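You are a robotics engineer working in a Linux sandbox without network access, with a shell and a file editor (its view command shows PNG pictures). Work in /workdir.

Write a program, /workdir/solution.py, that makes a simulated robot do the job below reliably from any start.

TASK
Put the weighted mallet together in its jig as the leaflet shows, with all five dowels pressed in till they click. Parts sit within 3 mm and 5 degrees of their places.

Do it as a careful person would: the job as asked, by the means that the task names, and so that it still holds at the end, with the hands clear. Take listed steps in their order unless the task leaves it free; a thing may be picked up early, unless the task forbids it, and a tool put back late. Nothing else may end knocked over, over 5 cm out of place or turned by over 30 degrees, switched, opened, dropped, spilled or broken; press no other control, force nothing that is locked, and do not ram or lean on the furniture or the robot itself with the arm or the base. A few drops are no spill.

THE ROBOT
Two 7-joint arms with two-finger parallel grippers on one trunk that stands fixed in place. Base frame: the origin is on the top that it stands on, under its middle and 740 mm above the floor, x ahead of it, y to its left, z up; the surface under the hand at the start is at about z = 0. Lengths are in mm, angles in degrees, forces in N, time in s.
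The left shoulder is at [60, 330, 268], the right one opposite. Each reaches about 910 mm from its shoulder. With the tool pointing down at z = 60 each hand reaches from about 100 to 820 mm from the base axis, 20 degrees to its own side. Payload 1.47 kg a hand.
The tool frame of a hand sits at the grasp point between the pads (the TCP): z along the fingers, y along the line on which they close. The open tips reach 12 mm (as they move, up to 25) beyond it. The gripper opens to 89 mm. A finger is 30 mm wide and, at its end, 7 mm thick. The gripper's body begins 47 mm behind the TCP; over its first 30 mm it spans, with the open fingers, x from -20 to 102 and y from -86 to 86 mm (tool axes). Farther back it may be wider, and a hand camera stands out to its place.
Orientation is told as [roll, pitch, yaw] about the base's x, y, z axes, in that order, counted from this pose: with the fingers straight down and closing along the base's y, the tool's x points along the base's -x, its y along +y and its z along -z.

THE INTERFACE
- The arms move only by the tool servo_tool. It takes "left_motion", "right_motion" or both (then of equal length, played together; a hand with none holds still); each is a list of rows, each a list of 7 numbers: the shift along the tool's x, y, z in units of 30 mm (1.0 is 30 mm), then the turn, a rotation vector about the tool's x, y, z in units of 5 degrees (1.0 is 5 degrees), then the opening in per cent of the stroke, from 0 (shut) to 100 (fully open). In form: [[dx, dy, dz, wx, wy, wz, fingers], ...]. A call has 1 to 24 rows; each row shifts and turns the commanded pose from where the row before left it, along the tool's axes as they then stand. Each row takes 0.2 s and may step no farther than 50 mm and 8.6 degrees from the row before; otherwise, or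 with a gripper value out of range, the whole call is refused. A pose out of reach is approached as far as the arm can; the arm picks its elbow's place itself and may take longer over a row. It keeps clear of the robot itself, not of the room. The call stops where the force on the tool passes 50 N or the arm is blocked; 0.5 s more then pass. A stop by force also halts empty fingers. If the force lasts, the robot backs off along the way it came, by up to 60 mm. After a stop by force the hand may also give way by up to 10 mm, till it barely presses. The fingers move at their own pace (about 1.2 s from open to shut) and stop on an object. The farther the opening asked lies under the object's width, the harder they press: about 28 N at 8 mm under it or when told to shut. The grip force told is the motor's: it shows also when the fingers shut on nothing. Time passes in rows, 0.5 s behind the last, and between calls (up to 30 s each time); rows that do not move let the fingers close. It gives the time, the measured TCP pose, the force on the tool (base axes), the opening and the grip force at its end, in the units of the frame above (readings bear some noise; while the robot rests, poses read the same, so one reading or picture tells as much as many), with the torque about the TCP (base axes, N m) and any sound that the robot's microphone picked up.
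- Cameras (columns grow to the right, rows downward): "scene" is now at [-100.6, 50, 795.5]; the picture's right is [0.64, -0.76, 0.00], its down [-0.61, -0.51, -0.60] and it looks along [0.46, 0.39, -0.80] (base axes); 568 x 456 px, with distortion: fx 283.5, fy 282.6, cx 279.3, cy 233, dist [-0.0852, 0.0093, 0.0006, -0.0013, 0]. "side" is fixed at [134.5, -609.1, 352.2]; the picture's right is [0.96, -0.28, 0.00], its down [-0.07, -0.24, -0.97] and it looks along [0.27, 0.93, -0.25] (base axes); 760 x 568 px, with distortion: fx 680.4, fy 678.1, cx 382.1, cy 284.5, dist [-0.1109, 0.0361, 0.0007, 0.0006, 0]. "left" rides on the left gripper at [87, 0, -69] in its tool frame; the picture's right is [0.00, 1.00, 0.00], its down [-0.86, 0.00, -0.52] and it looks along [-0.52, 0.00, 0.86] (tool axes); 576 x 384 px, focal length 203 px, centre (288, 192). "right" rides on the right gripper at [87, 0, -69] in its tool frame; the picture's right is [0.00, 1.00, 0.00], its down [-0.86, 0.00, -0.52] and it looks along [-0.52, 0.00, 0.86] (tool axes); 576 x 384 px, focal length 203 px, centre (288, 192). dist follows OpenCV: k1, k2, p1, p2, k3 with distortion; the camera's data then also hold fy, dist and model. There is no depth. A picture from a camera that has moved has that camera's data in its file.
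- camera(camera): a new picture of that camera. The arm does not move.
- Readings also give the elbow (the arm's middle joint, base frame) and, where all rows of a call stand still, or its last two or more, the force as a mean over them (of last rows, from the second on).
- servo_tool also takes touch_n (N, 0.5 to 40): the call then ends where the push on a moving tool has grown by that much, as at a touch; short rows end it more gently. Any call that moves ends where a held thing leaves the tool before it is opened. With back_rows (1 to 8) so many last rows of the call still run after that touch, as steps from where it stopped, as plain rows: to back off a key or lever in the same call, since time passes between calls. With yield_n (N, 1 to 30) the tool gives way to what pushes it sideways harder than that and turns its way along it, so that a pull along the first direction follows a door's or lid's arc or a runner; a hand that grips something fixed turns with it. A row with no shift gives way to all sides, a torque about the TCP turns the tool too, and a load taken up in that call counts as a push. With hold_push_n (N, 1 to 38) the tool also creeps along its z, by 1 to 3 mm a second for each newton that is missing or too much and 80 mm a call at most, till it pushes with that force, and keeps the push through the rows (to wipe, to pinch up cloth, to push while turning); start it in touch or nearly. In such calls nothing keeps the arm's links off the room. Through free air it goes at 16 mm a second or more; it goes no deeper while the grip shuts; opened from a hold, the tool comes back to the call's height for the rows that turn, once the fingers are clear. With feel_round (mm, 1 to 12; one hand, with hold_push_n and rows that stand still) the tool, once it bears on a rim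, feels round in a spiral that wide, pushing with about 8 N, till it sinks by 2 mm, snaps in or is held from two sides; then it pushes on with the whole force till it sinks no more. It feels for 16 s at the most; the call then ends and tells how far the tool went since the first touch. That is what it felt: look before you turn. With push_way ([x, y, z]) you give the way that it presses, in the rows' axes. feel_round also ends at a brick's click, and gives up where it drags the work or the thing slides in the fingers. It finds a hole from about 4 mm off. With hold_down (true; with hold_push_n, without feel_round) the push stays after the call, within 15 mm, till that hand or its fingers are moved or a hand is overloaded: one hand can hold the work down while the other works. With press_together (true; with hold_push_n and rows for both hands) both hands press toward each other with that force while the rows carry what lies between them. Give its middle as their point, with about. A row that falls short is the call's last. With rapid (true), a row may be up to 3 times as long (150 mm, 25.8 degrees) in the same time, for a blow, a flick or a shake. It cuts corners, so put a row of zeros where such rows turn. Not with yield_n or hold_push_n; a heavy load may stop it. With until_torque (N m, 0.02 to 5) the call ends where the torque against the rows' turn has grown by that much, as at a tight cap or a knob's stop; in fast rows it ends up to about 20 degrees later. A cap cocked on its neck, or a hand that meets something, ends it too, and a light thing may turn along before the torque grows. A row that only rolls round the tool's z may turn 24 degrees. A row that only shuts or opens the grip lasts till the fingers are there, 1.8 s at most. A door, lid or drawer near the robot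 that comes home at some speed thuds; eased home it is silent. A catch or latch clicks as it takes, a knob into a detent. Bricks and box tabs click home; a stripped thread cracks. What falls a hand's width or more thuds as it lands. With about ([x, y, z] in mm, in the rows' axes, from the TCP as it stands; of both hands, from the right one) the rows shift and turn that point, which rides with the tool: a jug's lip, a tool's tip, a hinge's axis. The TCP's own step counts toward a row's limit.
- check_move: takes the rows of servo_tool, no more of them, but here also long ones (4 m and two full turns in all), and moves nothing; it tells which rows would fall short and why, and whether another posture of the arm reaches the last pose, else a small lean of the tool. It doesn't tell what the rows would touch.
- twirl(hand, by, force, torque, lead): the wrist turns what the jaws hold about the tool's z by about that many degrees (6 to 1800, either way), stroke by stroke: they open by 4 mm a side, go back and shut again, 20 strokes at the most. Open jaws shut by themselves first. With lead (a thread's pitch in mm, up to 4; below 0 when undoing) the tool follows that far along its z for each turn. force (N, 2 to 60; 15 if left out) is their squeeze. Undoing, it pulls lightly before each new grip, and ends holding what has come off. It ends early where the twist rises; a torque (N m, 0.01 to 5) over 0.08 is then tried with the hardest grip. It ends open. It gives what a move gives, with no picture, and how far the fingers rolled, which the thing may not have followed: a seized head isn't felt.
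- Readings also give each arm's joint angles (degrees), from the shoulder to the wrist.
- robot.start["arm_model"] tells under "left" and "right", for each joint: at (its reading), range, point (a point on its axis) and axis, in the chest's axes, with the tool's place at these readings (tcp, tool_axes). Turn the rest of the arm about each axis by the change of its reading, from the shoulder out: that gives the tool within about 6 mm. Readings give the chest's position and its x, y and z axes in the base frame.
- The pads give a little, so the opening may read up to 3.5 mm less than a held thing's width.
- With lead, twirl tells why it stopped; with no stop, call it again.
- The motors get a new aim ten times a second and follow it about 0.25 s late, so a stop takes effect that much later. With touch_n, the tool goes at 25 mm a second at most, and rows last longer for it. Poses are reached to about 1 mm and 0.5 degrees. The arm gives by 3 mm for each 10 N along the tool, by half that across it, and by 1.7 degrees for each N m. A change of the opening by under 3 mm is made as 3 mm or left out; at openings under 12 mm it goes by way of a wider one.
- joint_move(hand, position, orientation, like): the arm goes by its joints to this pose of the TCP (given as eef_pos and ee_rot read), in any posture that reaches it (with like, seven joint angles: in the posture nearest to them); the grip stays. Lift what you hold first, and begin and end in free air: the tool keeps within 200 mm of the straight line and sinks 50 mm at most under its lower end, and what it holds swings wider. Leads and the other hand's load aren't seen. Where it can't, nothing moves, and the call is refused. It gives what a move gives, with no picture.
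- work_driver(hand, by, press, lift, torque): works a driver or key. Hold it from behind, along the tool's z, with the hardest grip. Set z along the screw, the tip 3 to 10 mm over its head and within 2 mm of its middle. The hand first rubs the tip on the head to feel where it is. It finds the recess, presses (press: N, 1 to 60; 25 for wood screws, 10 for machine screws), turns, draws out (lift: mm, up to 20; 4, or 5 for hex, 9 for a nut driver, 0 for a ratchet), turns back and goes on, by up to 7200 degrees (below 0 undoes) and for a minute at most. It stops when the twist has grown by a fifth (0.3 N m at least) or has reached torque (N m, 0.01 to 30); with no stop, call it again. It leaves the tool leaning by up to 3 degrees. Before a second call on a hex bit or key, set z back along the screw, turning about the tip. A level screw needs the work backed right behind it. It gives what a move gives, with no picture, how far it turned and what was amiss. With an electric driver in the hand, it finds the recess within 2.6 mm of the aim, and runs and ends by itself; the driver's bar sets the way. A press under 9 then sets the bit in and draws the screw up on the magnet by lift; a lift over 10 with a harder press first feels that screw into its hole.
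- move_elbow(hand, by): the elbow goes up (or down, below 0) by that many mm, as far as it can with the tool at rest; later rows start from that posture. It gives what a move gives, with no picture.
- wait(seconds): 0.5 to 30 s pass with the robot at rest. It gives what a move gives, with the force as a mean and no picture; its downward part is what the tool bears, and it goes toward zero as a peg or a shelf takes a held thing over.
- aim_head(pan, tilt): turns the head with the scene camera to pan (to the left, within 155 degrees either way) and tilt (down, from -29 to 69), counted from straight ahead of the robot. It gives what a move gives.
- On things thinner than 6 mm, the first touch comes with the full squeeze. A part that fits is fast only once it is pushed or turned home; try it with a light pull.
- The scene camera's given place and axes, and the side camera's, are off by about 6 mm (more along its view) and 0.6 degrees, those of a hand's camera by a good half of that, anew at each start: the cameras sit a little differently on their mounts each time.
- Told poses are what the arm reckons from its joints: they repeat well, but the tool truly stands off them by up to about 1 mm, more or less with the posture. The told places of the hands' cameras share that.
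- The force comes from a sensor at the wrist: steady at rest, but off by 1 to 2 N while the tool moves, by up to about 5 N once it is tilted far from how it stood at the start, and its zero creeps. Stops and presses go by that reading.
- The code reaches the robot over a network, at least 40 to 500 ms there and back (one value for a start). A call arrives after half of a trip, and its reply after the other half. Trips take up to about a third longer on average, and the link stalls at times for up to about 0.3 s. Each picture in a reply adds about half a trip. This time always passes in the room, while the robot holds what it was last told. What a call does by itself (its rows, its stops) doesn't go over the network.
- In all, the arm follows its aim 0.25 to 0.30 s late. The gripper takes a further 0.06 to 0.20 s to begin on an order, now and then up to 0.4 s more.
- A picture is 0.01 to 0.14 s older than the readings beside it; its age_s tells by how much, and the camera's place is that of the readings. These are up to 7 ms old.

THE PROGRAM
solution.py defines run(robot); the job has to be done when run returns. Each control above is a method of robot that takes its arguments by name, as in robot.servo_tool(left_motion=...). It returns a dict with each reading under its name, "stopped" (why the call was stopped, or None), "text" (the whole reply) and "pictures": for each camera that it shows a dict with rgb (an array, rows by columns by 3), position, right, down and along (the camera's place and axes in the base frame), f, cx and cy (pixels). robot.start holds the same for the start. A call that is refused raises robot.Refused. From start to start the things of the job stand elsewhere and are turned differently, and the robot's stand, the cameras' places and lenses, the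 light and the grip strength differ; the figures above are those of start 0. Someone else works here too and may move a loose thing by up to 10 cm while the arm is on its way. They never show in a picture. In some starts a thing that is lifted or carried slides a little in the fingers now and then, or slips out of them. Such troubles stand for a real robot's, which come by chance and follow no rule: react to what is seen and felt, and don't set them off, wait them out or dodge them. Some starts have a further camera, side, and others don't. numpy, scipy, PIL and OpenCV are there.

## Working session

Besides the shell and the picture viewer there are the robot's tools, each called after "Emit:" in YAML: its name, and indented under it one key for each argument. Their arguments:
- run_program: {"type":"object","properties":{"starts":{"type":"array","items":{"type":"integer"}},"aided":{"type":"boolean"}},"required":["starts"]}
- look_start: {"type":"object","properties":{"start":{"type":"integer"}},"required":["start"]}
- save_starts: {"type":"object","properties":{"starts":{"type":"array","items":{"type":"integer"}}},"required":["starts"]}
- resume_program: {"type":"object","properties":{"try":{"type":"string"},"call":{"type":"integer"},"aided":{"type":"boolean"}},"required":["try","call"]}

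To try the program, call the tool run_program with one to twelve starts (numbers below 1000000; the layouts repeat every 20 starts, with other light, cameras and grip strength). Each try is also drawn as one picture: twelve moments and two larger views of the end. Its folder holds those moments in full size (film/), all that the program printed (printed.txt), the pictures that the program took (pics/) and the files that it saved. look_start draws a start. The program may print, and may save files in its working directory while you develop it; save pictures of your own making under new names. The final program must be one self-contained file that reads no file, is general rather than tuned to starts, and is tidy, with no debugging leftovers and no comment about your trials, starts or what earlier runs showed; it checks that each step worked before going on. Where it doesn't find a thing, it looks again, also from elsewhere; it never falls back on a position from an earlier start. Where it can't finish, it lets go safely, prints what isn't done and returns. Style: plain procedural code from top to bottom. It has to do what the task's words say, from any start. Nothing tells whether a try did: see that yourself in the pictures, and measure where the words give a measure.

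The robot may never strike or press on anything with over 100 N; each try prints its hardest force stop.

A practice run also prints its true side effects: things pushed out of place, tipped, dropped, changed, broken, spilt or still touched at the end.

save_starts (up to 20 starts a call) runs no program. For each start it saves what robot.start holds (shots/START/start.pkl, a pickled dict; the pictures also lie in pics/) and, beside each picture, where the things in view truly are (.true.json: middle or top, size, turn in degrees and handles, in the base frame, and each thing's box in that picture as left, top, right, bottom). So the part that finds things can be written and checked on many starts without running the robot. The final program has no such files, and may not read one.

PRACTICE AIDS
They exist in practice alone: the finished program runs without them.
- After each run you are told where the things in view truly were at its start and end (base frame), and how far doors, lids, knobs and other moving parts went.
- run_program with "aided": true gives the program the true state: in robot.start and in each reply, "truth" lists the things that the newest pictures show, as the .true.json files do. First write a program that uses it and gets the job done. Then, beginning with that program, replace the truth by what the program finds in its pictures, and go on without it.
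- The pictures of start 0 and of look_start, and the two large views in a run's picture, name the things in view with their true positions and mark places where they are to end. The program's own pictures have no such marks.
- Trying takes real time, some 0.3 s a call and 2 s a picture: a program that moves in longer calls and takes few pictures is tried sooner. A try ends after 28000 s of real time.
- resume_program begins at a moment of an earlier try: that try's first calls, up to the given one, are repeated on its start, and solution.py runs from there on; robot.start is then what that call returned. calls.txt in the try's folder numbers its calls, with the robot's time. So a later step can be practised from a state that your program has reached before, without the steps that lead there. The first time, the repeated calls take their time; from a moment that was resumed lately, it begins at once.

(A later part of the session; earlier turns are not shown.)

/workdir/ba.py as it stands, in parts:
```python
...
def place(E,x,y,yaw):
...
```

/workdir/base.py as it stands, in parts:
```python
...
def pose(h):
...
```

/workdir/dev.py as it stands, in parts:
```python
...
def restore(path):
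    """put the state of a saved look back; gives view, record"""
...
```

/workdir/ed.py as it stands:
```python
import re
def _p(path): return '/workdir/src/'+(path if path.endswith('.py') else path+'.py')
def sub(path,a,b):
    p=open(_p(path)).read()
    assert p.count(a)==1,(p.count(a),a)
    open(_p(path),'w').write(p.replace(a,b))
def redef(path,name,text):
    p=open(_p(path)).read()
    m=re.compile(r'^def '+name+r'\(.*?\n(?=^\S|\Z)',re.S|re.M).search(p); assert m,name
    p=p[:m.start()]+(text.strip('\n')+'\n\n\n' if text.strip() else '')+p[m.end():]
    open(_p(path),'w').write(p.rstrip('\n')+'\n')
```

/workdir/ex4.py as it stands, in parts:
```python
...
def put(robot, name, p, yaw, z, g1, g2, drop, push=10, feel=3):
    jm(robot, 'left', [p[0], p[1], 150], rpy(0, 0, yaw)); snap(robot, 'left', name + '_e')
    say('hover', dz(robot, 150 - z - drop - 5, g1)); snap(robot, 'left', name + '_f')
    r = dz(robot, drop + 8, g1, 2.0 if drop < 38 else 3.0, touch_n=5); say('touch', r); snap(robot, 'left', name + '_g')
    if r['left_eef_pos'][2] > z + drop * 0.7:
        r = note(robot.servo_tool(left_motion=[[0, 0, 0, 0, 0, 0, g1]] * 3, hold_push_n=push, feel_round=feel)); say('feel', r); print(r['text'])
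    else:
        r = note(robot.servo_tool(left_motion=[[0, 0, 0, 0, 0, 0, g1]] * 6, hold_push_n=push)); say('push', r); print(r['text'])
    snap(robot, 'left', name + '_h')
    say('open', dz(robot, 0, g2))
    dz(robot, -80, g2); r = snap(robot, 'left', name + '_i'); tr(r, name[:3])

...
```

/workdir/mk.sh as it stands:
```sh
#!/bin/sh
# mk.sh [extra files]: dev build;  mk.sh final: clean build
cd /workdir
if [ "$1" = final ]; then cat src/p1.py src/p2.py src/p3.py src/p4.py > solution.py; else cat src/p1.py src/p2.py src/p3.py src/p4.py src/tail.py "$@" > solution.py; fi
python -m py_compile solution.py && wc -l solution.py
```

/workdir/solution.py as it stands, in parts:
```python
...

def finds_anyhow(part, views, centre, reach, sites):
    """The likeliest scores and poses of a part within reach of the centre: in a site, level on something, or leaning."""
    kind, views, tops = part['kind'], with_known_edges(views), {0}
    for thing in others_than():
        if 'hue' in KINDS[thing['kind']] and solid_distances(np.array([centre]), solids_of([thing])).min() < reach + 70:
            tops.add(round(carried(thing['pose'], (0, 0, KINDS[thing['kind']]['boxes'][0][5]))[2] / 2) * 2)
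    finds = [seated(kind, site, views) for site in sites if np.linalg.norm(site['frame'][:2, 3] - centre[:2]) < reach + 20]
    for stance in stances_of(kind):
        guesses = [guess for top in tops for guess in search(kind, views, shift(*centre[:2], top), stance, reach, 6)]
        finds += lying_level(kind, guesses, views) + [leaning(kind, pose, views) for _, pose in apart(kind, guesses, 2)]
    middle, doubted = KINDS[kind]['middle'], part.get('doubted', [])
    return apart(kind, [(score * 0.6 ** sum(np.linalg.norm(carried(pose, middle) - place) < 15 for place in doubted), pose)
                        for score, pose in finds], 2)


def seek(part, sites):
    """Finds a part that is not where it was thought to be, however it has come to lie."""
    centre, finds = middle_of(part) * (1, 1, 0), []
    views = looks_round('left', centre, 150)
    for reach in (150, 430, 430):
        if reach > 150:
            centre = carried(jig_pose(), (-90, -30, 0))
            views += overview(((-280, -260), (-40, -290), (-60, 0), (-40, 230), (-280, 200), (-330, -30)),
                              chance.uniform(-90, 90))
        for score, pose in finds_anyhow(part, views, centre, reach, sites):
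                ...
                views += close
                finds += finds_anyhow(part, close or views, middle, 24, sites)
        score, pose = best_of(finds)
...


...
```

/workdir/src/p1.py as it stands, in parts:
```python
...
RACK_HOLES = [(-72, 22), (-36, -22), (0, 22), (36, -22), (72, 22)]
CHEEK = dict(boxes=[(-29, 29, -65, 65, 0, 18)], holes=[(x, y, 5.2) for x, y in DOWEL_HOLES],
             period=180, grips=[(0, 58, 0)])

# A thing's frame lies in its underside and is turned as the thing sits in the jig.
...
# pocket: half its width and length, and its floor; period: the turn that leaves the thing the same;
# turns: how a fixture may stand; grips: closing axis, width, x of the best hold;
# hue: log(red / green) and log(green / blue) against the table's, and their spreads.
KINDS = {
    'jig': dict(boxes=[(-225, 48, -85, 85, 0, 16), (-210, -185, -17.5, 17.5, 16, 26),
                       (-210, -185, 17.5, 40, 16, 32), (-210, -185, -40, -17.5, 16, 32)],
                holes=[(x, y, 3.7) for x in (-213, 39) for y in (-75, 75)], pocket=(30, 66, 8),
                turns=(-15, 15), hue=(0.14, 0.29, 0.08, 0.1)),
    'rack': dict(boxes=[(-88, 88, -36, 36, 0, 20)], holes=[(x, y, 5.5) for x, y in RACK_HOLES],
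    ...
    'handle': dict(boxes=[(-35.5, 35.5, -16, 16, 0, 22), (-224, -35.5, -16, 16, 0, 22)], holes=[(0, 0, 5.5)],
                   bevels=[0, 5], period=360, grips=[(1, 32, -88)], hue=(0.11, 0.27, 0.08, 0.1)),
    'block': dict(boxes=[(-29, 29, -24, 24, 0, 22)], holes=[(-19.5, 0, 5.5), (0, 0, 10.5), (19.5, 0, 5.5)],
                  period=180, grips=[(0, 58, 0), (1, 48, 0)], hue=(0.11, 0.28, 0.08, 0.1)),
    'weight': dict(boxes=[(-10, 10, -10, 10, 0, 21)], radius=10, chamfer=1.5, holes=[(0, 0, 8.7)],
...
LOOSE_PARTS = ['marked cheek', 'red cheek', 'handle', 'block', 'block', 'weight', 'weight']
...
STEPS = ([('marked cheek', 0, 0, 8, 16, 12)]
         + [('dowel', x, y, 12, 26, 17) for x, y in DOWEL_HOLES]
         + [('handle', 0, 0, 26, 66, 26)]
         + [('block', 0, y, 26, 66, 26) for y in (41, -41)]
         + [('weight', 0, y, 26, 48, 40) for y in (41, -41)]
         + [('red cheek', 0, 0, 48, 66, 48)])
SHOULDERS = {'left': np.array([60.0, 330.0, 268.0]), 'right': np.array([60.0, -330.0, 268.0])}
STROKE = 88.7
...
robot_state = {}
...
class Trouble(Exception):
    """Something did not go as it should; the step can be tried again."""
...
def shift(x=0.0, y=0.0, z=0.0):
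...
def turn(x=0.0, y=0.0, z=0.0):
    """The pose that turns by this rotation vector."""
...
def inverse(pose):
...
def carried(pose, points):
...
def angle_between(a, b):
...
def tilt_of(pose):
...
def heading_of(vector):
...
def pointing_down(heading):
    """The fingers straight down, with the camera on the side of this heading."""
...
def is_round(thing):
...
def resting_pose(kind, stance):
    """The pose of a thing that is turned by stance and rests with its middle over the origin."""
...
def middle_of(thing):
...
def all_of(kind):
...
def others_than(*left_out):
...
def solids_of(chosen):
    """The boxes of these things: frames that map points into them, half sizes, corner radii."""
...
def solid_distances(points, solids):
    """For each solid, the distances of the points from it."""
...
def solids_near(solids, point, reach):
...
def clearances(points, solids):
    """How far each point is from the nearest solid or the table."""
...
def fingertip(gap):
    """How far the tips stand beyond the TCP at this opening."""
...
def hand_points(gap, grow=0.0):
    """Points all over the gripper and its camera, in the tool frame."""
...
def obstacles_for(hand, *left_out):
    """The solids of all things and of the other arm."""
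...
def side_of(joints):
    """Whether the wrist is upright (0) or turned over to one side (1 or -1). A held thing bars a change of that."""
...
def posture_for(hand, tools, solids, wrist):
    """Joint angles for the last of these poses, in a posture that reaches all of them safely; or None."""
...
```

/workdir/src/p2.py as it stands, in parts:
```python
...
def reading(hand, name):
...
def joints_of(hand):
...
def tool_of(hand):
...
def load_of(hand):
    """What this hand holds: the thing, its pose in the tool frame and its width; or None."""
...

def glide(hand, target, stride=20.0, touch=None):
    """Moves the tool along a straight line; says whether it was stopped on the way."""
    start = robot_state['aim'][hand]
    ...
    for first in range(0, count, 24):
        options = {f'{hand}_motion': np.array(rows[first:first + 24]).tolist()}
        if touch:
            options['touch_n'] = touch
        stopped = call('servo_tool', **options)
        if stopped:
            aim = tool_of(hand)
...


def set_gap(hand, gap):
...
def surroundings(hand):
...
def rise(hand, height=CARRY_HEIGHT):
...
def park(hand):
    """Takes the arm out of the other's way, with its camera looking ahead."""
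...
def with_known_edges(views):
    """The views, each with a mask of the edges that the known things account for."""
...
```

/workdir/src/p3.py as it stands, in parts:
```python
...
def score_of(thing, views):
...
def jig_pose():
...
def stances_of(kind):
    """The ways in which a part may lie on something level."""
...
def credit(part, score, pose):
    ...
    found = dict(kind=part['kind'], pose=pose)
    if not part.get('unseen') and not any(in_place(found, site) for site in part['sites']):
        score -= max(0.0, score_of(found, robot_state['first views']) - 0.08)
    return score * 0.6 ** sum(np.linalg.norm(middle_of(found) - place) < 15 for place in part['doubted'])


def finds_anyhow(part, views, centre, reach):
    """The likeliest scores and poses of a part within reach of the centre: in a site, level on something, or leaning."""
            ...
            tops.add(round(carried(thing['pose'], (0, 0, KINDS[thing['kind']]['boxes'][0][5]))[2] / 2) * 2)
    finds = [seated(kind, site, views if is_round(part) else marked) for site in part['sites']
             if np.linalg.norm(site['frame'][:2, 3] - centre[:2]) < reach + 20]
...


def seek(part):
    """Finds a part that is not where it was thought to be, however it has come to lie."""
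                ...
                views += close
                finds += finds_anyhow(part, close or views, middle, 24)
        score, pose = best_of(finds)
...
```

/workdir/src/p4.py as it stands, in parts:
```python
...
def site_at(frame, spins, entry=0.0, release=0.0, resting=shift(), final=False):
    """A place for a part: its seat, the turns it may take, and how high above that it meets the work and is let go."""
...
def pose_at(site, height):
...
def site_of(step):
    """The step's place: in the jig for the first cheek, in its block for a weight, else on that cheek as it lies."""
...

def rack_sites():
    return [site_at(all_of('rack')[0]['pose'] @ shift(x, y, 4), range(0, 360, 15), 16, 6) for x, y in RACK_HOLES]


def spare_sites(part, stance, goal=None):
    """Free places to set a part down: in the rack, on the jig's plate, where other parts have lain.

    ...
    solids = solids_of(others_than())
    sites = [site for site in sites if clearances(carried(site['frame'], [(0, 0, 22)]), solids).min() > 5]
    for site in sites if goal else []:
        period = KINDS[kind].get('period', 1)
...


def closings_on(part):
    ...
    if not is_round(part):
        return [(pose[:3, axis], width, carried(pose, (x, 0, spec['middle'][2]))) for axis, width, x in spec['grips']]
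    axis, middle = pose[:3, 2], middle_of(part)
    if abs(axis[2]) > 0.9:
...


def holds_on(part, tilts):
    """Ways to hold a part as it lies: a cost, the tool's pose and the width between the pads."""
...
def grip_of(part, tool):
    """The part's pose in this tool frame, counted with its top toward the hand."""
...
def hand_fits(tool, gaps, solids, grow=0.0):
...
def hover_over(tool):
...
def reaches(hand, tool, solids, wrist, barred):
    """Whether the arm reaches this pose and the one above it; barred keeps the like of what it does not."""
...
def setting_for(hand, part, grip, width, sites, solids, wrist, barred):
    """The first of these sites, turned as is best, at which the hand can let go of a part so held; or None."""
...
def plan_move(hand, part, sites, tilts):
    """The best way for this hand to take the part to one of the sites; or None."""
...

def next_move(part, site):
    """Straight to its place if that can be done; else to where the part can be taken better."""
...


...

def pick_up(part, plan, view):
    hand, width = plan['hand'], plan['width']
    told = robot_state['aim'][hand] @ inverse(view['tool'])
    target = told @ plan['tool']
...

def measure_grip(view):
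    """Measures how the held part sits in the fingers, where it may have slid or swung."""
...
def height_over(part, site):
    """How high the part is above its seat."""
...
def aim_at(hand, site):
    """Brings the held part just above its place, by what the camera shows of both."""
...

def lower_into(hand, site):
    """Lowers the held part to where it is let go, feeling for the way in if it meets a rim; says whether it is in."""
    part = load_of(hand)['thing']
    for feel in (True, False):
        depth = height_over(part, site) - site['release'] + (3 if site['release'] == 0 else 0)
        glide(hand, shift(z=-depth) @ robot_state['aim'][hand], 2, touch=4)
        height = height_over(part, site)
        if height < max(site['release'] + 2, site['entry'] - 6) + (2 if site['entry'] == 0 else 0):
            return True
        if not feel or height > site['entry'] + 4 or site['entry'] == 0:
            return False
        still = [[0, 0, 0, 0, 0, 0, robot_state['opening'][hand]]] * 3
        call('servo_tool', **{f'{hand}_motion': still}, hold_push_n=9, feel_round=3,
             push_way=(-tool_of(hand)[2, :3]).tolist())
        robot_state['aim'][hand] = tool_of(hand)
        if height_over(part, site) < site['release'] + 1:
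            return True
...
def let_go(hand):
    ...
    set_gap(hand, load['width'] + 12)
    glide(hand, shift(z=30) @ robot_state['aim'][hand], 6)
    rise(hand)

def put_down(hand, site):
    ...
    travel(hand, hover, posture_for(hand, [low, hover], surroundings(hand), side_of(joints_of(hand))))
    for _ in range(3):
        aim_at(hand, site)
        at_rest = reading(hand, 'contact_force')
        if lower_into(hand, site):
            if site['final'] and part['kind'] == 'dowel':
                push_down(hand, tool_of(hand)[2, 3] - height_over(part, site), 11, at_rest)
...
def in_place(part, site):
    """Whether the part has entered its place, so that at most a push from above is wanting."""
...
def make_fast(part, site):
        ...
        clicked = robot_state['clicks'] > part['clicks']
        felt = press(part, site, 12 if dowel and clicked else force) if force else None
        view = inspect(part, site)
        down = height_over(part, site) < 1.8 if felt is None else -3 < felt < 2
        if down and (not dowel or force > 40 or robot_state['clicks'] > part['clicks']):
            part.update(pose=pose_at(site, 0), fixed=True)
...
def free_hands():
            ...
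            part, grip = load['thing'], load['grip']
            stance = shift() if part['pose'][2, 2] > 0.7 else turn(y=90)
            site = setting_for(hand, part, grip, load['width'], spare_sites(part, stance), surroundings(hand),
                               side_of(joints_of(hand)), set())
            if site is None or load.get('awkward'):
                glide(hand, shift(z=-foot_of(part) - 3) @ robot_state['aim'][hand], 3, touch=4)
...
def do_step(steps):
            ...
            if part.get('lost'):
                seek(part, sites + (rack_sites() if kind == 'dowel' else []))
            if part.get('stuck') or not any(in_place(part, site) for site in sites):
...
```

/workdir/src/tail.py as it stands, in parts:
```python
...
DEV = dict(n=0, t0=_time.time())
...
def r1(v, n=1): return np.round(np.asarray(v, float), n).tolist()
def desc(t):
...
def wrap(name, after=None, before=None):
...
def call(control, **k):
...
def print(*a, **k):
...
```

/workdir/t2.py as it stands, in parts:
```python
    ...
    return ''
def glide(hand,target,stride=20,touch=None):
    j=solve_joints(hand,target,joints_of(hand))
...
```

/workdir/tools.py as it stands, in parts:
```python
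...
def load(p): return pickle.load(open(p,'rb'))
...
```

```bash
cd /workdir; cat > e2.py <<'EOF'
from ed import *
sub('p3',"    if not part.get('unseen') and not any(in_place(found, site) for site in part['sites']):","    if not part.get('unseen'):")
sub('p3',"def finds_anyhow(part, views, centre, reach):","def finds_anyhow(part, views, centre, reach, sites):")
sub('p3',"for site in part['sites']\n","for site in sites\n")
sub('p3',"def seek(part):","def seek(part, sites):")
sub('p3',"finds_anyhow(part, views, centre, reach):","finds_anyhow(part, views, centre, reach, sites):")
sub('p3',"middle, 24)","middle, 24, sites)")
sub('p2','''def glide(hand, target, stride=20.0, touch=None):
    """Moves the tool along a straight line; says whether it was stopped on the way."""''','''def glide(hand, target, stride=20.0, **options):
    """Moves the tool along a straight line; says whether it was stopped on the way."""''')
sub('p2','''        options = {f'{hand}_motion': np.array(rows[first:first + 24]).tolist()}
        if touch:
            options['touch_n'] = touch
        stopped = call('servo_tool', **options)
''','''        stopped = call('servo_tool', **{f'{hand}_motion': np.array(rows[first:first + 24]).tolist()}, **options)
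''')
p=open('/workdir/src/p4.py').read().replace('touch=','touch_n='); open('/workdir/src/p4.py','w').write(p)
redef('p4','rack_sites','''
def empty_rack_holes():
    sites = [site_at(all_of('rack')[0]['pose'] @ shift(x, y, 4), [0], 16) for x, y in RACK_HOLES]
    return [site for site in sites if not any(in_place(dowel, site) for dowel in all_of('dowel') if not dowel.get('lost'))]
''')
redef('p4','spare_sites','''
def spare_sites(part, stances, goal=None):
    """Free places to set a part down, turned by one of the stances: on the jig's plate, or where parts have lain.

    With a goal, only those from which the left hand can take the part on to it.
    Where the fingers stand out under a squat part, they let it go a little above the place.
    """
    kind, solids = part['kind'], solids_of(others_than())
    frames = [jig_pose() @ shift(-110, y, 16) for y in (0, -54, 54)] + [shift(*spot) for spot in robot_state['spots']]
    sites = [site_at(frame, range(0, 360, 45), resting=resting_pose(kind, stance)) for frame in frames for stance in stances
             if clearances(carried(frame, [(0, 0, 22)]), solids).min() > 15]
    for site in sites if goal else []:
        period = KINDS[kind].get('period', 1)
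        onward = {spin: plan_move('left', dict(kind=kind, pose=site['frame'] @ turn(z=spin) @ site['resting']), [goal], (0,))
                  for spin in {spin % period for spin in site['spins']}}
        site['spins'] = [spin for spin in site['spins'] if onward[spin % period]]
    return [dict(site, release=height) for height in ((0,) if kind == 'dowel' else (0, 6, 13)) for site in sites]
''')
sub('p4',"""        return [(pose[:3, axis], width, carried(pose, (x, 0, spec['middle'][2]))) for axis, width, x in spec['grips']]
""","""        size, point = np.ptp(spec['corners'], axis=0), carried(pose, (spec.get('hold', 0), 0, spec['middle'][2]))
        return [(pose[:3, axis], size[axis], point) for axis in range(3) if size[axis] < STROKE - 20]
""")
sub('p1',""",
             period=180, grips=[(0, 58, 0)])""",""", period=180)""")
sub('p1',"period=360, grips=[(1, 32, -88)],","period=360, hold=-88,")
sub('p1',"period=180, grips=[(0, 58, 0), (1, 48, 0)],","period=180,")
sub('p1',"grips: closing axis, width, x of the best hold;","hold: the x at which it is best held;")
redef('p4','next_move','''
def plan_drag(part):
    """How the shut fingertips can slide a part that no hold fits to where there is room round it; or None."""
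    solids, top = obstacles_for('left', part), middle_of(part)
    near, skin = solids_near(solids, top, 450), carried(part['pose'], KINDS[part['kind']]['skin'])
    while solid_distances(np.array([top]), solids_of([part])).min() < -0.2:
        top[2] += 0.5
    least = min(clearances(skin, near).min(), 0) - 1
    headings = heading_of(jig_pose()[:3, 0]) + np.arange(0, 360, 15)
    for length, heading in itertools.product((25, 50, 80, 110, 140), headings):
        way = length * turn(z=heading)[:3, 0]
        moved = dict(part, pose=shift(*way) @ part['pose'])
        rolls = is_round(part) and abs(part['pose'][2, 2]) < 0.9 and abs(part['pose'][:3, 2] @ way) < 0.8 * length
        if rolls or any(clearances(skin + way * share, near).min() < least for share in np.linspace(0, 1, 15)):
            continue
        _, hold, width = min(holds_on(moved, (0,)), key=lambda hold: hold[0])
        if not hand_fits(hold, [width + 20, width], near, 6):
            continue
        for spin, aside in itertools.product((0, 180, 90, -90), (0, 4, -4)):
            tool = shift(*top) @ pointing_down(heading + spin) @ shift(0, aside, -fingertip(0))
            passed = [shift(*way * share) @ tool for share in np.linspace(1, 0, 8)]
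            if (all(hand_fits(pose, [0], near) for pose in passed)
                    and posture_for('left', passed + [hover_over(tool)], solids, 0) is not None):
                return dict(hand='left', tool=tool, wrist=0, way=way)
    return None


def next_move(part, site):
    """Straight to its place if that can be done; else to where the part can be taken better."""
    upright = abs(part['pose'][2, 2]) > 0.8
    across = np.array((1, 0, 0) if abs(part['pose'][2, 1]) > 0.7 and not is_round(part) else (0, 1, 0))
    plan = plan_move('left', part, [site], (0, 10, -10)) if upright else None
    for hand in SHOULDERS:
        if not plan:
            park('left' if hand == 'right' else 'right')
            tilts = (0, 12, -12, 25, -25, 40, -40) if upright else (45, -45, 35, -35, 55, -55)
            plan = plan_move(hand, part, spare_sites(part, [shift()], site), tilts)
        if not plan and not upright:
            leans = (90, -90) if is_round(part) else (38, -38)
            plan = plan_move(hand, part, spare_sites(part, [turn(*across * lean) for lean in leans]), (0, 15, -15, 30, -30))
        plan = plan or hand == 'left' and plan_drag(part)
    if not plan:
        part.update(lost=True, failed=[], doubted=part['doubted'] + [middle_of(part)])
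        raise Trouble(f"there is no way to take hold of the {part['kind']}")
    return plan
''')
sub('p4','''def measure_grip(view):''','''def drag(part, plan, view):
    """Slides a part along under the shut fingertips."""
    target = robot_state['aim']['left'] @ inverse(view['tool']) @ plan['tool']
    set_gap('left', 0)
    glide('left', shift(z=20) @ target)
    glide('left', shift(z=-4) @ target, 2, touch_n=3)
    part['lost'] = True
    if abs(tool_of('left')[2, 3] - target[2, 3]) < 3:
        glide('left', shift(*plan['way']) @ robot_state['aim']['left'], 6, hold_push_n=6)
        part['pose'] = shift(*plan['way']) @ part['pose']
    else:
        part['doubted'].append(middle_of(part))
    robot_state['aim']['left'] = tool_of('left')
    glide('left', shift(z=15) @ robot_state['aim']['left'], 5)


def measure_grip(view):''')
redef('p4','lower_into','''
def lower_into(hand, site):
    """Lowers the held part to where it is let go, feeling for the way in if it meets a rim; says whether it is in."""
    part, still = load_of(hand)['thing'], [[0, 0, 0, 0, 0, 0, robot_state['opening'][hand]]] * 3
    for may_feel in (True, True, False):
        depth = height_over(part, site) - site['release'] + (3 if site['release'] == 0 else 0)
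        glide(hand, shift(z=-depth) @ robot_state['aim'][hand], 2, touch_n=4)
        height = height_over(part, site)
        if height < site['release'] + 2.5 or height > site['entry'] + 4 or not may_feel:
            return height < max(site['release'] + 2.5, site['entry'] - 6)
        call('servo_tool', **{f'{hand}_motion': still}, hold_push_n=9, feel_round=3,
             push_way=(-tool_of(hand)[2, :3]).tolist())
        robot_state['aim'][hand] = tool_of(hand)
        if height_over(part, site) < site['release'] + 1:
            return True
''')
sub('p4',"    glide(hand, shift(z=30) @ robot_state['aim'][hand], 6)\n    rise(hand)","    glide(hand, robot_state['aim'][hand] @ shift(z=-30), 6)\n    rise(hand)")
sub('p4','''    for _ in range(3):
        aim_at(hand, site)
        at_rest = reading(hand, 'contact_force')
        if lower_into(hand, site):
            if site['final'] and part['kind'] == 'dowel':''','''    if not site['final']:
        glide(hand, shift(z=20) @ low)
        glide(hand, shift(z=-3) @ low, 2, touch_n=2.5)
        let_go(hand)
        part.update(pose=pose_at(site, 0), lost=10 < tilt_of(site['resting']) < 80)
        return
    for _ in range(3):
        aim_at(hand, site)
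        at_rest = reading(hand, 'contact_force')
        if lower_into(hand, site):
            if part['kind'] == 'dowel':''')
sub('p4',"        down = height_over(part, site) < 1.8 if felt is None else -3 < felt < 2\n","        down = height_over(part, site) < 1.8 or -3 < felt < 2\n")
sub('p4',"else force) if force else None","else force) if force else math.inf")
sub('p4','''            stance = shift() if part['pose'][2, 2] > 0.7 else turn(y=90)
            site = setting_for(hand, part, grip, load['width'], spare_sites(part, stance), surroundings(hand),
                               side_of(joints_of(hand)), set())
''','''            site = setting_for(hand, part, grip, load['width'], spare_sites(part, stances_of(part['kind'])),
                               surroundings(hand), side_of(joints_of(hand)), set())
''')
sub('p4',"sites + (rack_sites() if kind == 'dowel' else [])","sites + (empty_rack_holes() if kind == 'dowel' else [])")
sub('p4','''                pick_up(part, plan, view)
                put_down(plan['hand'], plan['site'])
''','''                if 'way' in plan:
                    drag(part, plan, view)
                    continue
                pick_up(part, plan, view)
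                put_down(plan['hand'], plan['site'])
''')
EOF
python e2.py; sed -i "s/def glide(hand,target,stride=20,touch=None)/def glide(hand,target,stride=20,**k)/" t2.py; sed -i 's/rack_sites()/empty_rack_holes()/' t8.py; cat >> src/tail.py <<'EOF'
wrap('drag', before=lambda part, plan, view: print(f"  pick DRAG way {r1(plan['way'], 0)} head {heading_of(plan['tool'][:3, 0]):.0f}", desc(part)))
def before_next(*a): DEV['tn'] = _time.process_time()
def after_next(r, *a):
    if _time.process_time() - DEV['tn'] > 5: print(f"  planning took {_time.process_time() - DEV['tn']:.0f}")
wrap('next_move', after_next, before_next)
EOF
./mk.sh; grep -n "look.*line_up\|no way" runs/011_start1/printed.txt | sed -n 1,40p | cut -c1-120; grep -n "DROP\|FAILED\|Trying" runs/011_start{2,5}/printed.txt | cut -c6-190
```

```text
1716 solution.py
32:    look 8 line_up_over [63s]
49:    look 15 line_up_over [113s]
72:    look 22 line_up_over [157s]
83:    look 26 line_up_over [191s]
102:    look 33 line_up_over [241s]
125:    look 38 line_up_over [298s]
149:    look 45 line_up_over [350s]
166:    look 49 line_up_over [411s]
182:    look 56 line_up_over [465s]
196:    look 61 line_up_over [523s]
211:    look 68 line_up_over [567s]
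221:    look 71 line_up_over [625s]
240:    look 75 line_up_over [689s]
257:    look 82 line_up_over [737s]
276:    look 86 line_up_over [798s]
293:    look 93 line_up_over [847s]
311:    look 97 line_up_over [900s]
328:Trying again, as there is no way to take hold of the handle.
365:Trying again, as there is no way to take hold of the handle.
403:Trying again, as there is no way to take hold of the handle.
439:Trying again, as there is no way to take hold of the handle.
475:Trying again, as there is no way to take hold of the handle.
514:    look 209 line_up_over [1797s]
518:Trying again, as there is no way to take hold of the handle.
556:    look 231 line_up_over [1965s]
559:    look 232 line_up_over [1972s]
563:Trying again, as there is no way to take hold of the handle.
602:    look 254 line_up_over [2143s]
606:Trying again, as there is no way to take hold of the handle.
609:    look 255 line_up_over [2168s]
629:    look 262 line_up_over [2223s]
640:    look 265 line_up_over [2259s]
654:    look 270 line_up_over [2312s]
672:    look 277 line_up_over [2362s]
684:    look 281 line_up_over [2396s]
701:    look 288 line_up_over [2445s]
719:    look 294 line_up_over [2499s]
735:    look 301 line_up_over [2548s]
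751:    look 306 line_up_over [2605s]
769:    look 313 line_up_over [2650s]
011_start2/printed.txt:34:  DROP share 0.28 at [-230.0, 249.0, 96.0] in jig
011_start2/printed.txt:35:Trying again, as the marked cheek slipped out of the fingers.
011_start2/printed.txt:62:  DROP share 0.00 at [-157.0, -138.0, 110.0] in jig
011_start2/printed.txt:63:Trying again, as the dowel slipped out of the fingers.
011_start2/printed.txt:98:  DROP share 0.21 at [-95.0, -159.0, 110.0] in jig
011_start2/printed.txt:99:Trying again, as the dowel slipped out of the fingers.
011_start2/printed.txt:133:  DROP share 0.31 at [-54.0, -102.0, 112.0] in jig
011_start2/printed.txt:134:Trying again, as the dowel slipped out of the fingers.
011_start2/printed.txt:173:  DROP share 0.72 at [13.0, -26.0, 110.0] in jig
011_start2/printed.txt:174:Trying again, as the dowel slipped out of the fingers.
011_start2/printed.txt:212:  DROP share 1.00 at [19.0, -42.0, 109.0] in jig
011_start2/printed.txt:213:Trying again, as the dowel slipped out of the fingers.
011_start2/printed.txt:254:Trying again, as the fingers met something on their way down to the dowel.
011_start2/printed.txt:260:Trying again, as the fingers met something on their way down to the dowel.
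011_start2/printed.txt:266:Trying again, as the fingers met something on their way down to the dowel.
011_start2/printed.txt:316:Trying again, as the dowel is not where it was.
011_start2/printed.txt:358:Trying again, as the dowel slipped out of the fingers.
011_start2/printed.txt:385:Trying again, as the dowel is not where it was.
011_start2/printed.txt:410:Trying again, as the dowel is not where it was.
011_start2/printed.txt:446:Trying again, as the fingers did not close on the dowel.
011_start2/printed.txt:447:FAILED STEP ('dowel', 19.5, -41) dev cap [([446.0, 391.0, 38.0], 0), ([446.0, 309.0, 39.0], 0), ([466.0, 350.0, 39.0], 0), ([485.0, 391.0, 38.0], 1), ([308.0,
011_start2/printed.txt:452:  DROP share 0.74 at [-116.0, 45.0, 95.0] in jig
011_start2/printed.txt:453:Trying again, as the handle slipped out of the fingers.
011_start2/printed.txt:493:Trying again, as the fingers did not close on the handle.
011_start2/printed.txt:497:Trying again, as the fingers did not close on the handle.
011_start2/printed.txt:503:Trying again, as the fingers did not close on the handle.
011_start2/printed.txt:543:Trying again, as the fingers did not close on the handle.
011_start2/printed.txt:549:Trying again, as the fingers did not close on the handle.
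011_start2/printed.txt:553:Trying again, as the fingers did not close on the handle.
011_start2/printed.txt:593:Trying again, as the fingers did not close on the handle.
011_start2/printed.txt:599:Trying again, as the fingers did not close on the handle.
011_start2/printed.txt:600:FAILED STEP ('handle', 0, 0) dev cap [([371.0, 474.0, 16.0], 90)]
011_start2/printed.txt:606:  DROP share 1.00 at [-1.0, 43.0, 93.0] in jig
011_start2/printed.txt:607:Trying again, as the block slipped out of the fingers.
011_start2/printed.txt:652:Trying again, as the block does not go into its place.
011_start2/printed.txt:686:  DROP share 1.00 at [0.0, -41.0, 93.0] in jig
011_start2/printed.txt:687:Trying again, as the block slipped out of the fingers.
011_start2/printed.txt:707:  DROP share 1.00 at [-1.0, 43.0, 92.0] in jig
011_start2/printed.txt:708:Trying again, as the weight slipped out of the fingers.
011_start2/printed.txt:732:Trying again, as the weight was not found.
011_start2/printed.txt:734:FAILED STEP ('weight', 0, 41) dev cap [([464.0, 392.0, 37.0], 0), ([501.0, 252.0, 11.0], 0)]
011_start2/printed.txt:740:  DROP share 0.80 at [6.0, -50.0, 93.0] in jig
011_start2/printed.txt:741:Trying again, as the weight slipped out of the fingers.
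011_start2/printed.txt:774:  DROP share 0.37 at [-25.0, 157.0, 91.0] in jig
011_start2/printed.txt:775:Trying again, as the red cheek slipped out of the fingers.
011_start5/printed.txt:30:Trying again, as there is no way to take hold of the marked cheek.
011_start5/printed.txt:43:Trying again, as there is no way to take hold of the marked cheek.
011_start5/printed.txt:72:Trying again, as there is no way to take hold of the marked cheek.
011_start5/printed.txt:100:Trying again, as there is no way to take hold of the marked cheek.
011_start5/printed.txt:135:Trying again, as the marked cheek was not found.
011_start5/printed.txt:137:FAILED STEP ('marked cheek', 0, 0) dev cap [([213.0, 362.0, 9.0], 0)]
```

```bash
cd /workdir; cat >> dev.py <<'EOF'
def first_views(run,n=7):
    """views of the survey, masked with the things known at the first look after it"""
    k=1
    while load(f'runs/{run}/v{k:03d}.pkl')['tag'][0]=='look_at': k+=1
    vs=[restore(f'runs/{run}/v{i:03d}.pkl')[0] for i in range(1,k)]
    restore(f'runs/{run}/v{k:03d}.pkl'); robot_state['first views']=with_known_edges(vs)
    robot_state['spots']=[middle_of(t)*(1,1,0) for t in things if t['kind'] in LOOSE_PARTS and not t.get('lost')]
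    return vs
def tell(t): return f"{t['kind']} {middle_of(t).round(1)} tilt {tilt_of(t['pose']):.1f} head {heading_of(t['pose'][:3,0]):.0f}/{heading_of(t['pose'][:3,2]):.0f}"
def tell_plan(p):
    if not p: return None
    s=f"{p['hand']} wrist {p['wrist']} at {p['tool'][:3,3].round()} head {heading_of(p['tool'][:3,0]):.0f} tilt {angle_between(p['tool'][:3,2],(0,0,-1)):.0f}"
    return s+(f" DRAG {p['way'].round()}" if 'way' in p else f" w {p['width']}+{p['spare']} to {'final' if p['site']['final'] else p['site']['frame'][:3,3].round()} release {p['site']['release']} stance {tilt_of(p['site']['resting']):.0f}")
EOF
cat > t13.py <<'EOF'
exec(open('/workdir/dev.py').read())
def park(h): pass
def case(run,n,kind,pose=None,step=None):
    first_views(run); restore(f'runs/{run}/v{n:03d}.pkl')
    part=sorted([t for t in all_of(kind) if not t.get('fixed')],key=lambda t:not t.get('lost'))[0]
    if pose is not None: part['pose']=pose
    part.update(lost=False,failed=[],doubted=[])
    site=site_of(STEPS[step]); t0=time.time()
    try: p=next_move(part,site)
    except Trouble as e: p=None
    print(run,n,tell(part),'->',tell_plan(p),'t %.1f'%(time.time()-t0))
case('011_start12',340,'weight',None,10)
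case('011_start12',26,'dowel',shift(389.1,142.4)@turn(z=5.4)@resting_pose('dowel',turn(y=90)),2)
case('011_start12',26,'dowel',shift(389.1,132)@turn(z=0)@resting_pose('dowel',turn(y=90)),2)
case('011_start12',26,'dowel',shift(389.1,145.4)@turn(z=30)@resting_pose('dowel',turn(y=90)),2)
case('011_start1',100,'handle',shift(360,257)@resting_pose('handle',shift()),6)
case('011_start1',100,'handle',shift(360,300)@turn(z=20)@resting_pose('handle',turn(x=90)),6)
case('011_start1',262,'block',shift(360,-100)@turn(z=20)@resting_pose('block',turn(x=90)),7)
case('011_start1',310,'red cheek',shift(360,300)@turn(z=20)@resting_pose('red cheek',turn(y=90)),11)
EOF
python t13.py; sed -n 707,734p runs/011_start2/printed.txt | cut -c1-170;  sed -n 213,262p runs/011_start2/printed.txt | cut -c1-170
```

```text
011_start12 340 weight [343.8 196.5  26. ] tilt 90.0 head 89/89 -> left wrist 0 at [344. 189.  49.] head 89 tilt 45 w 20+20 to [355. 304.  16.] release 13 stance 0 t 0.7
011_start12 26 dowel [389.1 142.4   5. ] tilt 90.0 head 5/5 -> None t 1.1
011_start12 26 dowel [389.1 132.    5. ] tilt 90.0 head 0/0 -> None t 2.3
011_start12 26 dowel [389.1 145.4   5. ] tilt 90.0 head 30/30 -> None t 0.8
011_start1 100 handle [360. 257.  11.] tilt 0.0 head 0/0 -> left wrist 0 at [360. 257.  46.] head 60 tilt 0 DRAG [12. 22.  0.] t 1.2
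011_start1 100 handle [360. 300.  16.] tilt 90.0 head 20/-70 -> left wrist 0 at [366. 302.  42.] head 20 tilt 0 w 22.0+20 to [354. 150.  16.] release 6 stance 38 t 9.2
011_start1 262 block [ 360. -100.   24.] tilt 90.0 head 20/-70 -> left wrist 0 at [359. -96.  53.] head -70 tilt 45 w 58.0+20 to [354. 150.  16.] release 13 stance 0 t 1.0
011_start1 310 red cheek [360. 300.  29.] tilt 90.0 head 20/20 -> left wrist 0 at [360. 300.  62.] head -70 tilt 0 w 18.0+20 to [354. 150.  16.] release 0 stance 38 t 21.5
  DROP share 1.00 at [-1.0, 43.0, 92.0] in jig
Trying again, as the weight slipped out of the fingers.
  seek weight [464.0, 392.1, 92.5] yaw 0.4 tilt 0.0 | err [-37.0, 140.1, 81.5] ttilt 0 [2942s]
    look 290 look_at [2946s]
    look 291 look_at [2951s]
    jm left [464.0, 392.0, 150.0] like [-9.0, -5.0, 0.0, 137.0, 0.0, 49.0, -79.0] got [-2.0, -6.0, -6.0, 137.0, -1.0, 48.0, -78.0] 
    look 292 look_at [2956s]
  anyhow 150 0.14 (3 views) weight [464.4, 392.3, 40.4] yaw 0.2 tilt 0.0 | err [0.4, 0.3, 3.4] ttilt 0
  anyhow 150 0.03 (3 views) weight [504.1, 265.2, 30.5] yaw 0.0 tilt 0.0 | err [3.1, 13.2, 19.5] ttilt 0
    look 293 look_at [2966s]
    look 294 look_at [2973s]
    look 295 look_at [2978s]
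    look 296 look_at [2982s]
    look 297 look_at [2988s]
    look 298 look_at [2995s]
  anyhow 430 0.08 (9 views) weight [464.3, 392.1, 38.9] yaw 0.2 tilt 0.0 | err [0.3, 0.1, 1.9] ttilt 0
  anyhow 430 0.08 (9 views) weight [449.2, -31.3, 10.0] yaw 91.3 tilt 90.0 | err [-51.8, -283.3, -1.0] ttilt 0
    look 299 look_at [3029s]
    look 300 look_at [3035s]
    look 301 look_at [3040s]
    look 302 look_at [3044s]
    look 303 look_at [3050s]
    look 304 look_at [3057s]
  anyhow 430 0.10 (15 views) weight [464.1, 391.9, 39.1] yaw 0.2 tilt 0.0 | err [0.1, -0.1, 2.1] ttilt 0
  anyhow 430 0.07 (15 views) weight [449.5, -32.0, 10.0] yaw 92.9 tilt 90.0 | err [-51.5, -284.0, -1.0] ttilt 0
Trying again, as the weight was not found.
  seek weight [464.0, 392.1, 92.5] yaw 0.4 tilt 0.0 | err [0.0, 0.1, 55.5] ttilt 0 [3057s]
FAILED STEP ('weight', 0, 41) dev cap [([464.0, 392.0, 37.0], 0), ([501.0, 252.0, 11.0], 0)]
Trying again, as the dowel slipped out of the fingers.
  seek dowel [483.6, 309.3, 108.8] yaw 0.2 tilt 0.1 | err [37.6, 0.3, 69.8] ttilt 0 [749s]
    look 67 look_at [753s]
    look 68 look_at [758s]
    look 69 look_at [763s]
  anyhow 150 0.44 (3 views) dowel [525.1, 307.6, 16.7] yaw -160.5 tilt 53.4 | err [1.1, -0.4, 0.7] ttilt 117
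  anyhow 150 0.19 (3 views) dowel [374.7, 198.1, 25.0] yaw 0.1 tilt 90.0 | err [-71.3, -110.9, -14.0] ttilt 0
    look 70 look_at [775s]
    look 71 look_at [780s]
    look 72 look_at [785s]
  anyhow 24 0.33 (3 views) dowel [523.6, 307.9, 16.8] yaw 172.9 tilt 59.6 | err [-0.4, -0.1, 0.8] ttilt 117
  anyhow 24 0.02 (3 views) dowel [483.9, 309.1, 37.9] yaw 0.2 tilt 0.1 | err [37.9, 0.1, -1.1] ttilt 0
    look 73 look_at [794s]
    look 74 look_at [798s]
    look 75 look_at [803s]
  anyhow 24 0.08 (3 views) dowel [343.2, 167.7, 31.5] yaw 0.0 tilt 0.1 | err [-102.8, -141.3, -7.5] ttilt 0
  anyhow 24 0.07 (3 views) dowel [379.3, 211.7, 31.4] yaw 0.0 tilt 0.1 | err [-66.7, -97.3, -7.6] ttilt 0
    look 76 look_at [809s]
    look 77 look_at [815s]
    look 78 look_at [820s]
    look 79 look_at [824s]
    look 80 look_at [831s]
    look 81 look_at [838s]
  anyhow 430 0.32 (15 views) dowel [453.5, -89.2, 4.6] yaw -101.5 tilt 93.4 | err [7.5, -398.2, -34.4] ttilt 0
  anyhow 430 0.28 (15 views) dowel [454.8, -24.4, 27.0] yaw 0.0 tilt 0.0 | err [8.8, -333.4, -12.0] ttilt 0
    look 82 look_at [876s]
    look 83 look_at [881s]
    look 84 look_at [886s]
  anyhow 24 0.35 (3 views) dowel [453.3, -88.8, 5.0] yaw 90.0 tilt 90.0 | err [7.3, -397.8, -34.0] ttilt 0
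  anyhow 24 0.15 (3 views) dowel [453.4, -60.7, 27.0] yaw 0.0 tilt 0.0 | err [7.4, -369.7, -12.0] ttilt 0
    look 85 look_at [894s]
    look 86 look_at [899s]
    look 87 look_at [904s]
  anyhow 24 0.12 (3 views) dowel [455.9, -38.1, 29.5] yaw 2.6 tilt 34.4 | err [9.9, -347.1, -9.5] ttilt 0
  anyhow 24 -0.05 (3 views) dowel [445.9, -49.5, 9.2] yaw 4.1 tilt 87.9 | err [-0.1, -358.5, -29.8] ttilt 0
  seek found dowel [453.3, -88.8, 5.0] yaw 90.0 tilt 90.0 | err [7.3, -397.8, -34.0] ttilt 0
    jm left [453.0, -82.0, 104.0] like [3.0, 24.0, 40.0, 123.0, 67.0, 21.0, -115.0] got [3.0, 24.0, 39.0, 123.0, 67.0, 22.0, -114.0] 
    look 88 line_up_over [913s]
  confirm True [0.53, 0.17, 0.15] dowel [454.2, -89.6, 5.0] yaw 90.5 tilt 90.0 | err [8.2, -398.6, -34.0] ttilt 0
  pick left spare [307.0, 211.0, 4.0] head -90 tilt 45 w 10+12 tcp [-26.3, 0.0, 34.1]
    servo [454.2, -82.5, 38.2] aim [453.8, -82.6, 31.2] F [-0.9, 0.7, 0.9] gap 22.6  stopped in row 12 (left hand): the force on the tool changed by as muc
Trying again, as the fingers met something on their way down to the dowel.
    jm left [454.0, -74.0, 104.0] like [2.0, 24.0, 40.0, 124.0, 68.0, 22.0, -116.0] got [2.0, 24.0, 40.0, 124.0, 68.0, 21.0, -116.0] 
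    look 89 line_up_over [931s]
  confirm True [0.49, 0.21, 0.14] dowel [454.2, -90.2, 5.0] yaw 90.0 tilt 90.0 | err [8.2, -399.2, -34.0] ttilt 0
  pick left spare [307.0, 211.0, 4.0] head -90 tilt 45 w 10+12 tcp [-26.3, -0.0, 43.0]
    servo [453.9, -73.5, 38.2] aim [453.5, -73.8, 31.2] F [-0.5, 0.4, 0.8] gap 21.8  stopped in row 12 (left hand): the force on the tool changed by as muc
Trying again, as the fingers met something on their way down to the dowel.
    jm left [454.0, -65.0, 104.0] like [0.0, 23.0, 40.0, 125.0, 68.0, 23.0, -117.0] got [0.0, 23.0, 40.0, 125.0, 67.0, 23.0, -116.0] 
    look 90 line_up_over [955s]
```

```bash
cd /workdir; cat > e3.py <<'EOF'
from ed import *
redef('p4','plan_drag','''
def plan_drag(part):
    """How the shut fingertips can slide a part that no hold fits to where there is more room round it; or None."""
    solids, top = obstacles_for('left', part), middle_of(part)
    near, skin = solids_near(solids, top, 450), carried(part['pose'], KINDS[part['kind']]['skin'])
    while solid_distances(np.array([top]), solids_of([part])).min() < -0.2:
        top[2] += 0.5
    _, hold, width = min(holds_on(part, (0,)), key=lambda hold: hold[0])
    fingers = carried(shift(z=8) @ hold, hand_points(width + 20))
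    least, ways = min(clearances(skin, near).min(), 0) - 1, []
    for length, heading in itertools.product((25, 50, 80, 120, 170), range(0, 360, 15)):
        way = length * (jig_pose() @ turn(z=heading))[:3, 0]
        rolls = is_round(part) and abs(part['pose'][2, 2]) < 0.9 and abs(part['pose'][:3, 2] @ way) < 0.8 * length
        if not rolls and all(clearances(skin + way * share, near).min() > least for share in np.linspace(0, 1, 15)):
            ways.append((length / 30 - min(clearances(fingers + way, near).min(), 8), way))
    for (_, way), spin, aside in itertools.product(sorted(ways, key=lambda way: way[0])[:8], (0, 180, 90, -90), (0, 4, -4)):
        tool = shift(*top) @ pointing_down(heading_of(way) + spin) @ shift(0, aside, -fingertip(0))
        passed = [shift(*way * share) @ tool for share in np.linspace(1, 0, 8)]
        if (all(hand_fits(pose, [0], near) for pose in passed)
                and posture_for('left', passed + [hover_over(tool)], solids, 0) is not None):
            return dict(hand='left', tool=tool, wrist=0, way=way)
    return None
''')
EOF
python e3.py; python t13.py; cat > t14.py <<'EOF'
exec(open('/workdir/dev.py').read())
def test(run,ns,kind,centre,reach):
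    first_views(run)
    vs=[restore(f'runs/{run}/v{n:03d}.pkl')[0] for n in ns]
    part=[t for t in all_of(kind) if t.get('lost')][-1]; part['doubted']=[]
    sites=[site_of(s) for s in STEPS if s[0]==kind]+(empty_rack_holes() if kind=='dowel' else [])
    sites=[s for s in sites if not any(in_place(t,s) for t in all_of(kind) if not t.get('lost'))]
    t0=time.time(); r=finds_anyhow(part,vs,np.array(centre,float),reach,sites)
    print(run,ns,kind,'t %.1f'%(time.time()-t0))
    for s,p in r:
        t=dict(kind=kind,pose=p); print('   %.2f first %.2f'%(s,score_of(t,robot_state['first views'])),tell(t))
if __name__=='__main__':
  test('011_start2',(290,291,292),'weight',(464,392,0),150)
  test('011_start2',(67,68,69),'dowel',(484,309,0),150)
  test('011_start2',(70,71,72),'dowel',(524,308,17),24)
  test('011_start2',(82,83,84),'dowel',(453,-89,5),24)
  test('011_start1',(27,28,29),'dowel',(307,12,0),150)
  test('011_start1',(50,51,52),'dowel',(444,105,0),150)
EOF
python t14.py
```

```text
011_start12 340 weight [343.8 196.5  26. ] tilt 90.0 head 89/89 -> left wrist 0 at [344. 189.  49.] head 89 tilt 45 w 20+20 to [355. 304.  16.] release 13 stance 0 t 0.7
011_start12 26 dowel [389.1 142.4   5. ] tilt 90.0 head 5/5 -> left wrist 0 at [389. 142.  34.] head 180 tilt 0 DRAG [-170.    1.    0.] t 0.8
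011_start12 26 dowel [389.1 132.    5. ] tilt 90.0 head 0/0 -> None t 2.5
011_start12 26 dowel [389.1 145.4   5. ] tilt 90.0 head 30/30 -> left wrist 0 at [389. 145.  34.] head 180 tilt 0 DRAG [-170.    1.    0.] t 0.5
011_start1 100 handle [360. 257.  11.] tilt 0.0 head 0/0 -> left wrist 0 at [360. 257.  46.] head 60 tilt 0 DRAG [12. 22.  0.] t 1.7
011_start1 100 handle [360. 300.  16.] tilt 90.0 head 20/-70 -> left wrist 0 at [366. 302.  42.] head 20 tilt 0 w 22.0+20 to [354. 150.  16.] release 6 stance 38 t 9.7
011_start1 262 block [ 360. -100.   24.] tilt 90.0 head 20/-70 -> left wrist 0 at [359. -96.  53.] head -70 tilt 45 w 58.0+20 to [354. 150.  16.] release 13 stance 0 t 1.2
011_start1 310 red cheek [360. 300.  29.] tilt 90.0 head 20/20 -> left wrist 0 at [360. 300.  62.] head -70 tilt 0 w 18.0+20 to [354. 150.  16.] release 0 stance 38 t 23.0
011_start2 (290, 291, 292) weight t 2.8
   0.63 first 0.01 weight [464.2 392.2  39.5] tilt 0.0 head 0/31
   0.18 first 0.02 weight [463.3 308.9  39.4] tilt 0.1 head 0/161
011_start2 (67, 68, 69) dowel t 4.9
   0.34 first 0.03 dowel [526.6 307.8  21. ] tilt 90.0 head 177/177
   0.28 first 0.03 dowel [379.3 211.6  46.2] tilt 0.0 head 0/-150
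011_start2 (70, 71, 72) dowel t 2.2
   0.31 first 0.02 dowel [523.9 307.7  17.7] tilt 57.1 head 175/174
   0.13 first 0.06 dowel [484.  308.5  52. ] tilt 0.3 head 0/159
011_start2 (82, 83, 84) dowel t 1.1
   0.09 first 0.34 dowel [453.3 -88.9   5. ] tilt 90.0 head 90/90
   0.03 first 0.04 dowel [ 446.  -121.1    5. ] tilt 90.0 head -0/-0
011_start1 (27, 28, 29) dowel t 4.6
   0.66 first 0.00 dowel [308.2  12.4  30.8] tilt 0.1 head 0/86
   0.19 first 0.05 dowel [439.8 -41.   27. ] tilt 90.0 head 0/0
011_start1 (50, 51, 52) dowel t 5.3
   0.48 first 0.11 dowel [408.5 125.7  21. ] tilt 90.0 head 76/76
   0.32 first 0.03 dowel [380.6  11.9  45.5] tilt 0.1 head 0/-152
```

```bash
cd /workdir; cat > e4.py <<'EOF'
from ed import *
sub('p3',"views if is_round(part) else marked","views if kind == 'weight' else marked")
sub('p4','''    for (_, way), spin, aside in itertools.product(sorted(ways, key=lambda way: way[0])[:8], (0, 180, 90, -90), (0, 4, -4)):
        tool = shift(*top) @ pointing_down(heading_of(way) + spin) @ shift(0, aside, -fingertip(0))
''','''    offsets = ((0, 0), (0, 4), (0, -4), (11, 0), (-11, 0))
    for (_, way), offset, spin in itertools.product(sorted(ways, key=lambda way: way[0])[:8], offsets, (0, 180, 90, -90)):
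        tool = shift(*top) @ pointing_down(heading_of(way) + spin) @ shift(*offset, -fingertip(0))
''')
EOF
python e4.py; cat > t15.py <<'EOF'
exec(open('/workdir/t13.py').read().split("case('011")[0])
case('011_start12',26,'dowel',shift(389.1,132)@turn(z=0)@resting_pose('dowel',turn(y=90)),2)
part=[t for t in all_of('dowel') if abs(middle_of(t)[1]-132)<1][0]
solids=obstacles_for('left',part); near=solids_near(solids,middle_of(part),300)
print([tell(t) for t in all_of('rack')+all_of('jig')+all_of('dowel')])
for c,tool,w in holds_on(part,(0,)):
    if w>50:
        pts=carried(tool,hand_points(w+5)); cl=clearances(pts,near); print(tool[:3,3].round(1),cl.min().round(1),pts[cl.argmin()].round(1))
EOF
python t15.py
```

```text
Traceback (most recent call last):
  File "/workdir/t15.py", line 2, in <module>
    case('011_start12',26,'dowel',shift(389.1,132)@turn(z=0)@resting_pose('dowel',turn(y=90)),2)
                                                             ~~~~~~~~~~~~^^^^^^^^^^^^^^^^^^^^
  File "sol", line 210, in resting_pose
KeyError: 'middle'
```

```bash
cd /workdir; sed -i '1a first_views("011_start12")' t15.py; python t15.py
```

```text
011_start12 26 dowel [389.1 132.    5. ] tilt 90.0 head 0/0 -> left wrist 0 at [389. 143.  34.] head 90 tilt 0 DRAG [120.  -0.   0.] t 1.9
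['rack [379.7  89.5  10. ] tilt 0.0 head -0/0', 'jig [376.7 249.8  16. ] tilt 0.0 head -0/0', 'dowel [389.1 132.    5. ] tilt 90.0 head 0/0', 'dowel [343.6  67.6  31. ] tilt 0.0 head -0/0', 'dowel [379.8 111.5  31. ] tilt 0.0 head -0/0', 'dowel [415.6  67.3  31. ] tilt 0.0 head -0/0', 'dowel [451.8 111.2  31. ] tilt 0.0 head -0/0']
[389.1 132.   23.2] -7.6 [418.6 117.    7.6]
[389.1 132.   24.9] -8.6 [352.1 117.    9.3]
[389.1 137.3  23.2] -3.3 [352.1 122.3  12.9]
[389.1 137.3  24.9] -3.3 [352.1 122.3  14.6]
[389.1 126.7  23.2] -7.6 [418.6 111.7   7.6]
[389.1 126.7  24.9] -9.3 [418.6 111.7   9.3]
[389.1 142.6  23.2] 1.9 [346.6 127.6  18.3]
[389.1 142.6  24.9] 1.9 [346.6 127.6  20. ]
[389.1 121.4  23.2] -7.6 [418.6 106.4   7.6]
[389.1 121.4  24.9] -9.3 [418.6 106.4   9.3]
[389.1 132.   23.2] -7.6 [426.1 117.    7.6]
[389.1 132.   24.9] -8.6 [352.1 117.    9.3]
[389.1 126.7  23.2] -7.6 [418.6 117.7   7.6]
[389.1 126.7  24.9] -9.3 [426.1 111.7   9.3]
[389.1 137.3  23.2] -3.3 [352.1 122.3  12.9]
[389.1 137.3  24.9] -3.3 [352.1 122.3  14.6]
[389.1 121.4  23.2] -7.6 [426.1 112.4   7.6]
[389.1 121.4  24.9] -9.3 [426.1 112.4   9.3]
[389.1 142.6  23.2] 1.9 [346.6 127.6  18.3]
[389.1 142.6  24.9] 1.9 [346.6 127.6  20. ]
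```

```bash
cd /workdir; cat >> t15.py <<'EOF'
sites=spare_sites(part,[turn(y=90),turn(y=-90)]); print(len(sites))
for c,tool,w in holds_on(part,(0,)):
    if w>50 and hand_fits(tool,[w+5],near):
        print(hand_fits(tool,[w+5,w],near,0),hand_fits(tool,[w+5],solids_of([part])),reaches('left',tool,solids,0,set()),setting_for('left',part,grip_of(part,tool),w,sites,solids,0,set()) is not None, carried(tool,hand_points(w))[:,2].min())
EOF
python t15.py | tail -5
```

```text
8
True True False True 1.3000000000086978
True True False True 2.999999999996998
True True False True 1.3000000000086978
True True False True 2.999999999996998
```

```bash
cd /workdir; cat >> t15.py <<'EOF'
        h=hover_over(tool); print(tool.round(2),hand_fits(h,[STROKE],solids,8),posture_for('left',[tool,h],solids,0),posture_for('left',[tool],solids,0))
EOF
python t15.py | tail -5
```

```text
True True False True 2.999999999996998
[[  0.    -1.     0.   389.1 ]
 [ -1.     0.     0.   142.56]
 [  0.    -0.    -1.    24.9 ]
 [  0.     0.     0.     1.  ]] True None None
```

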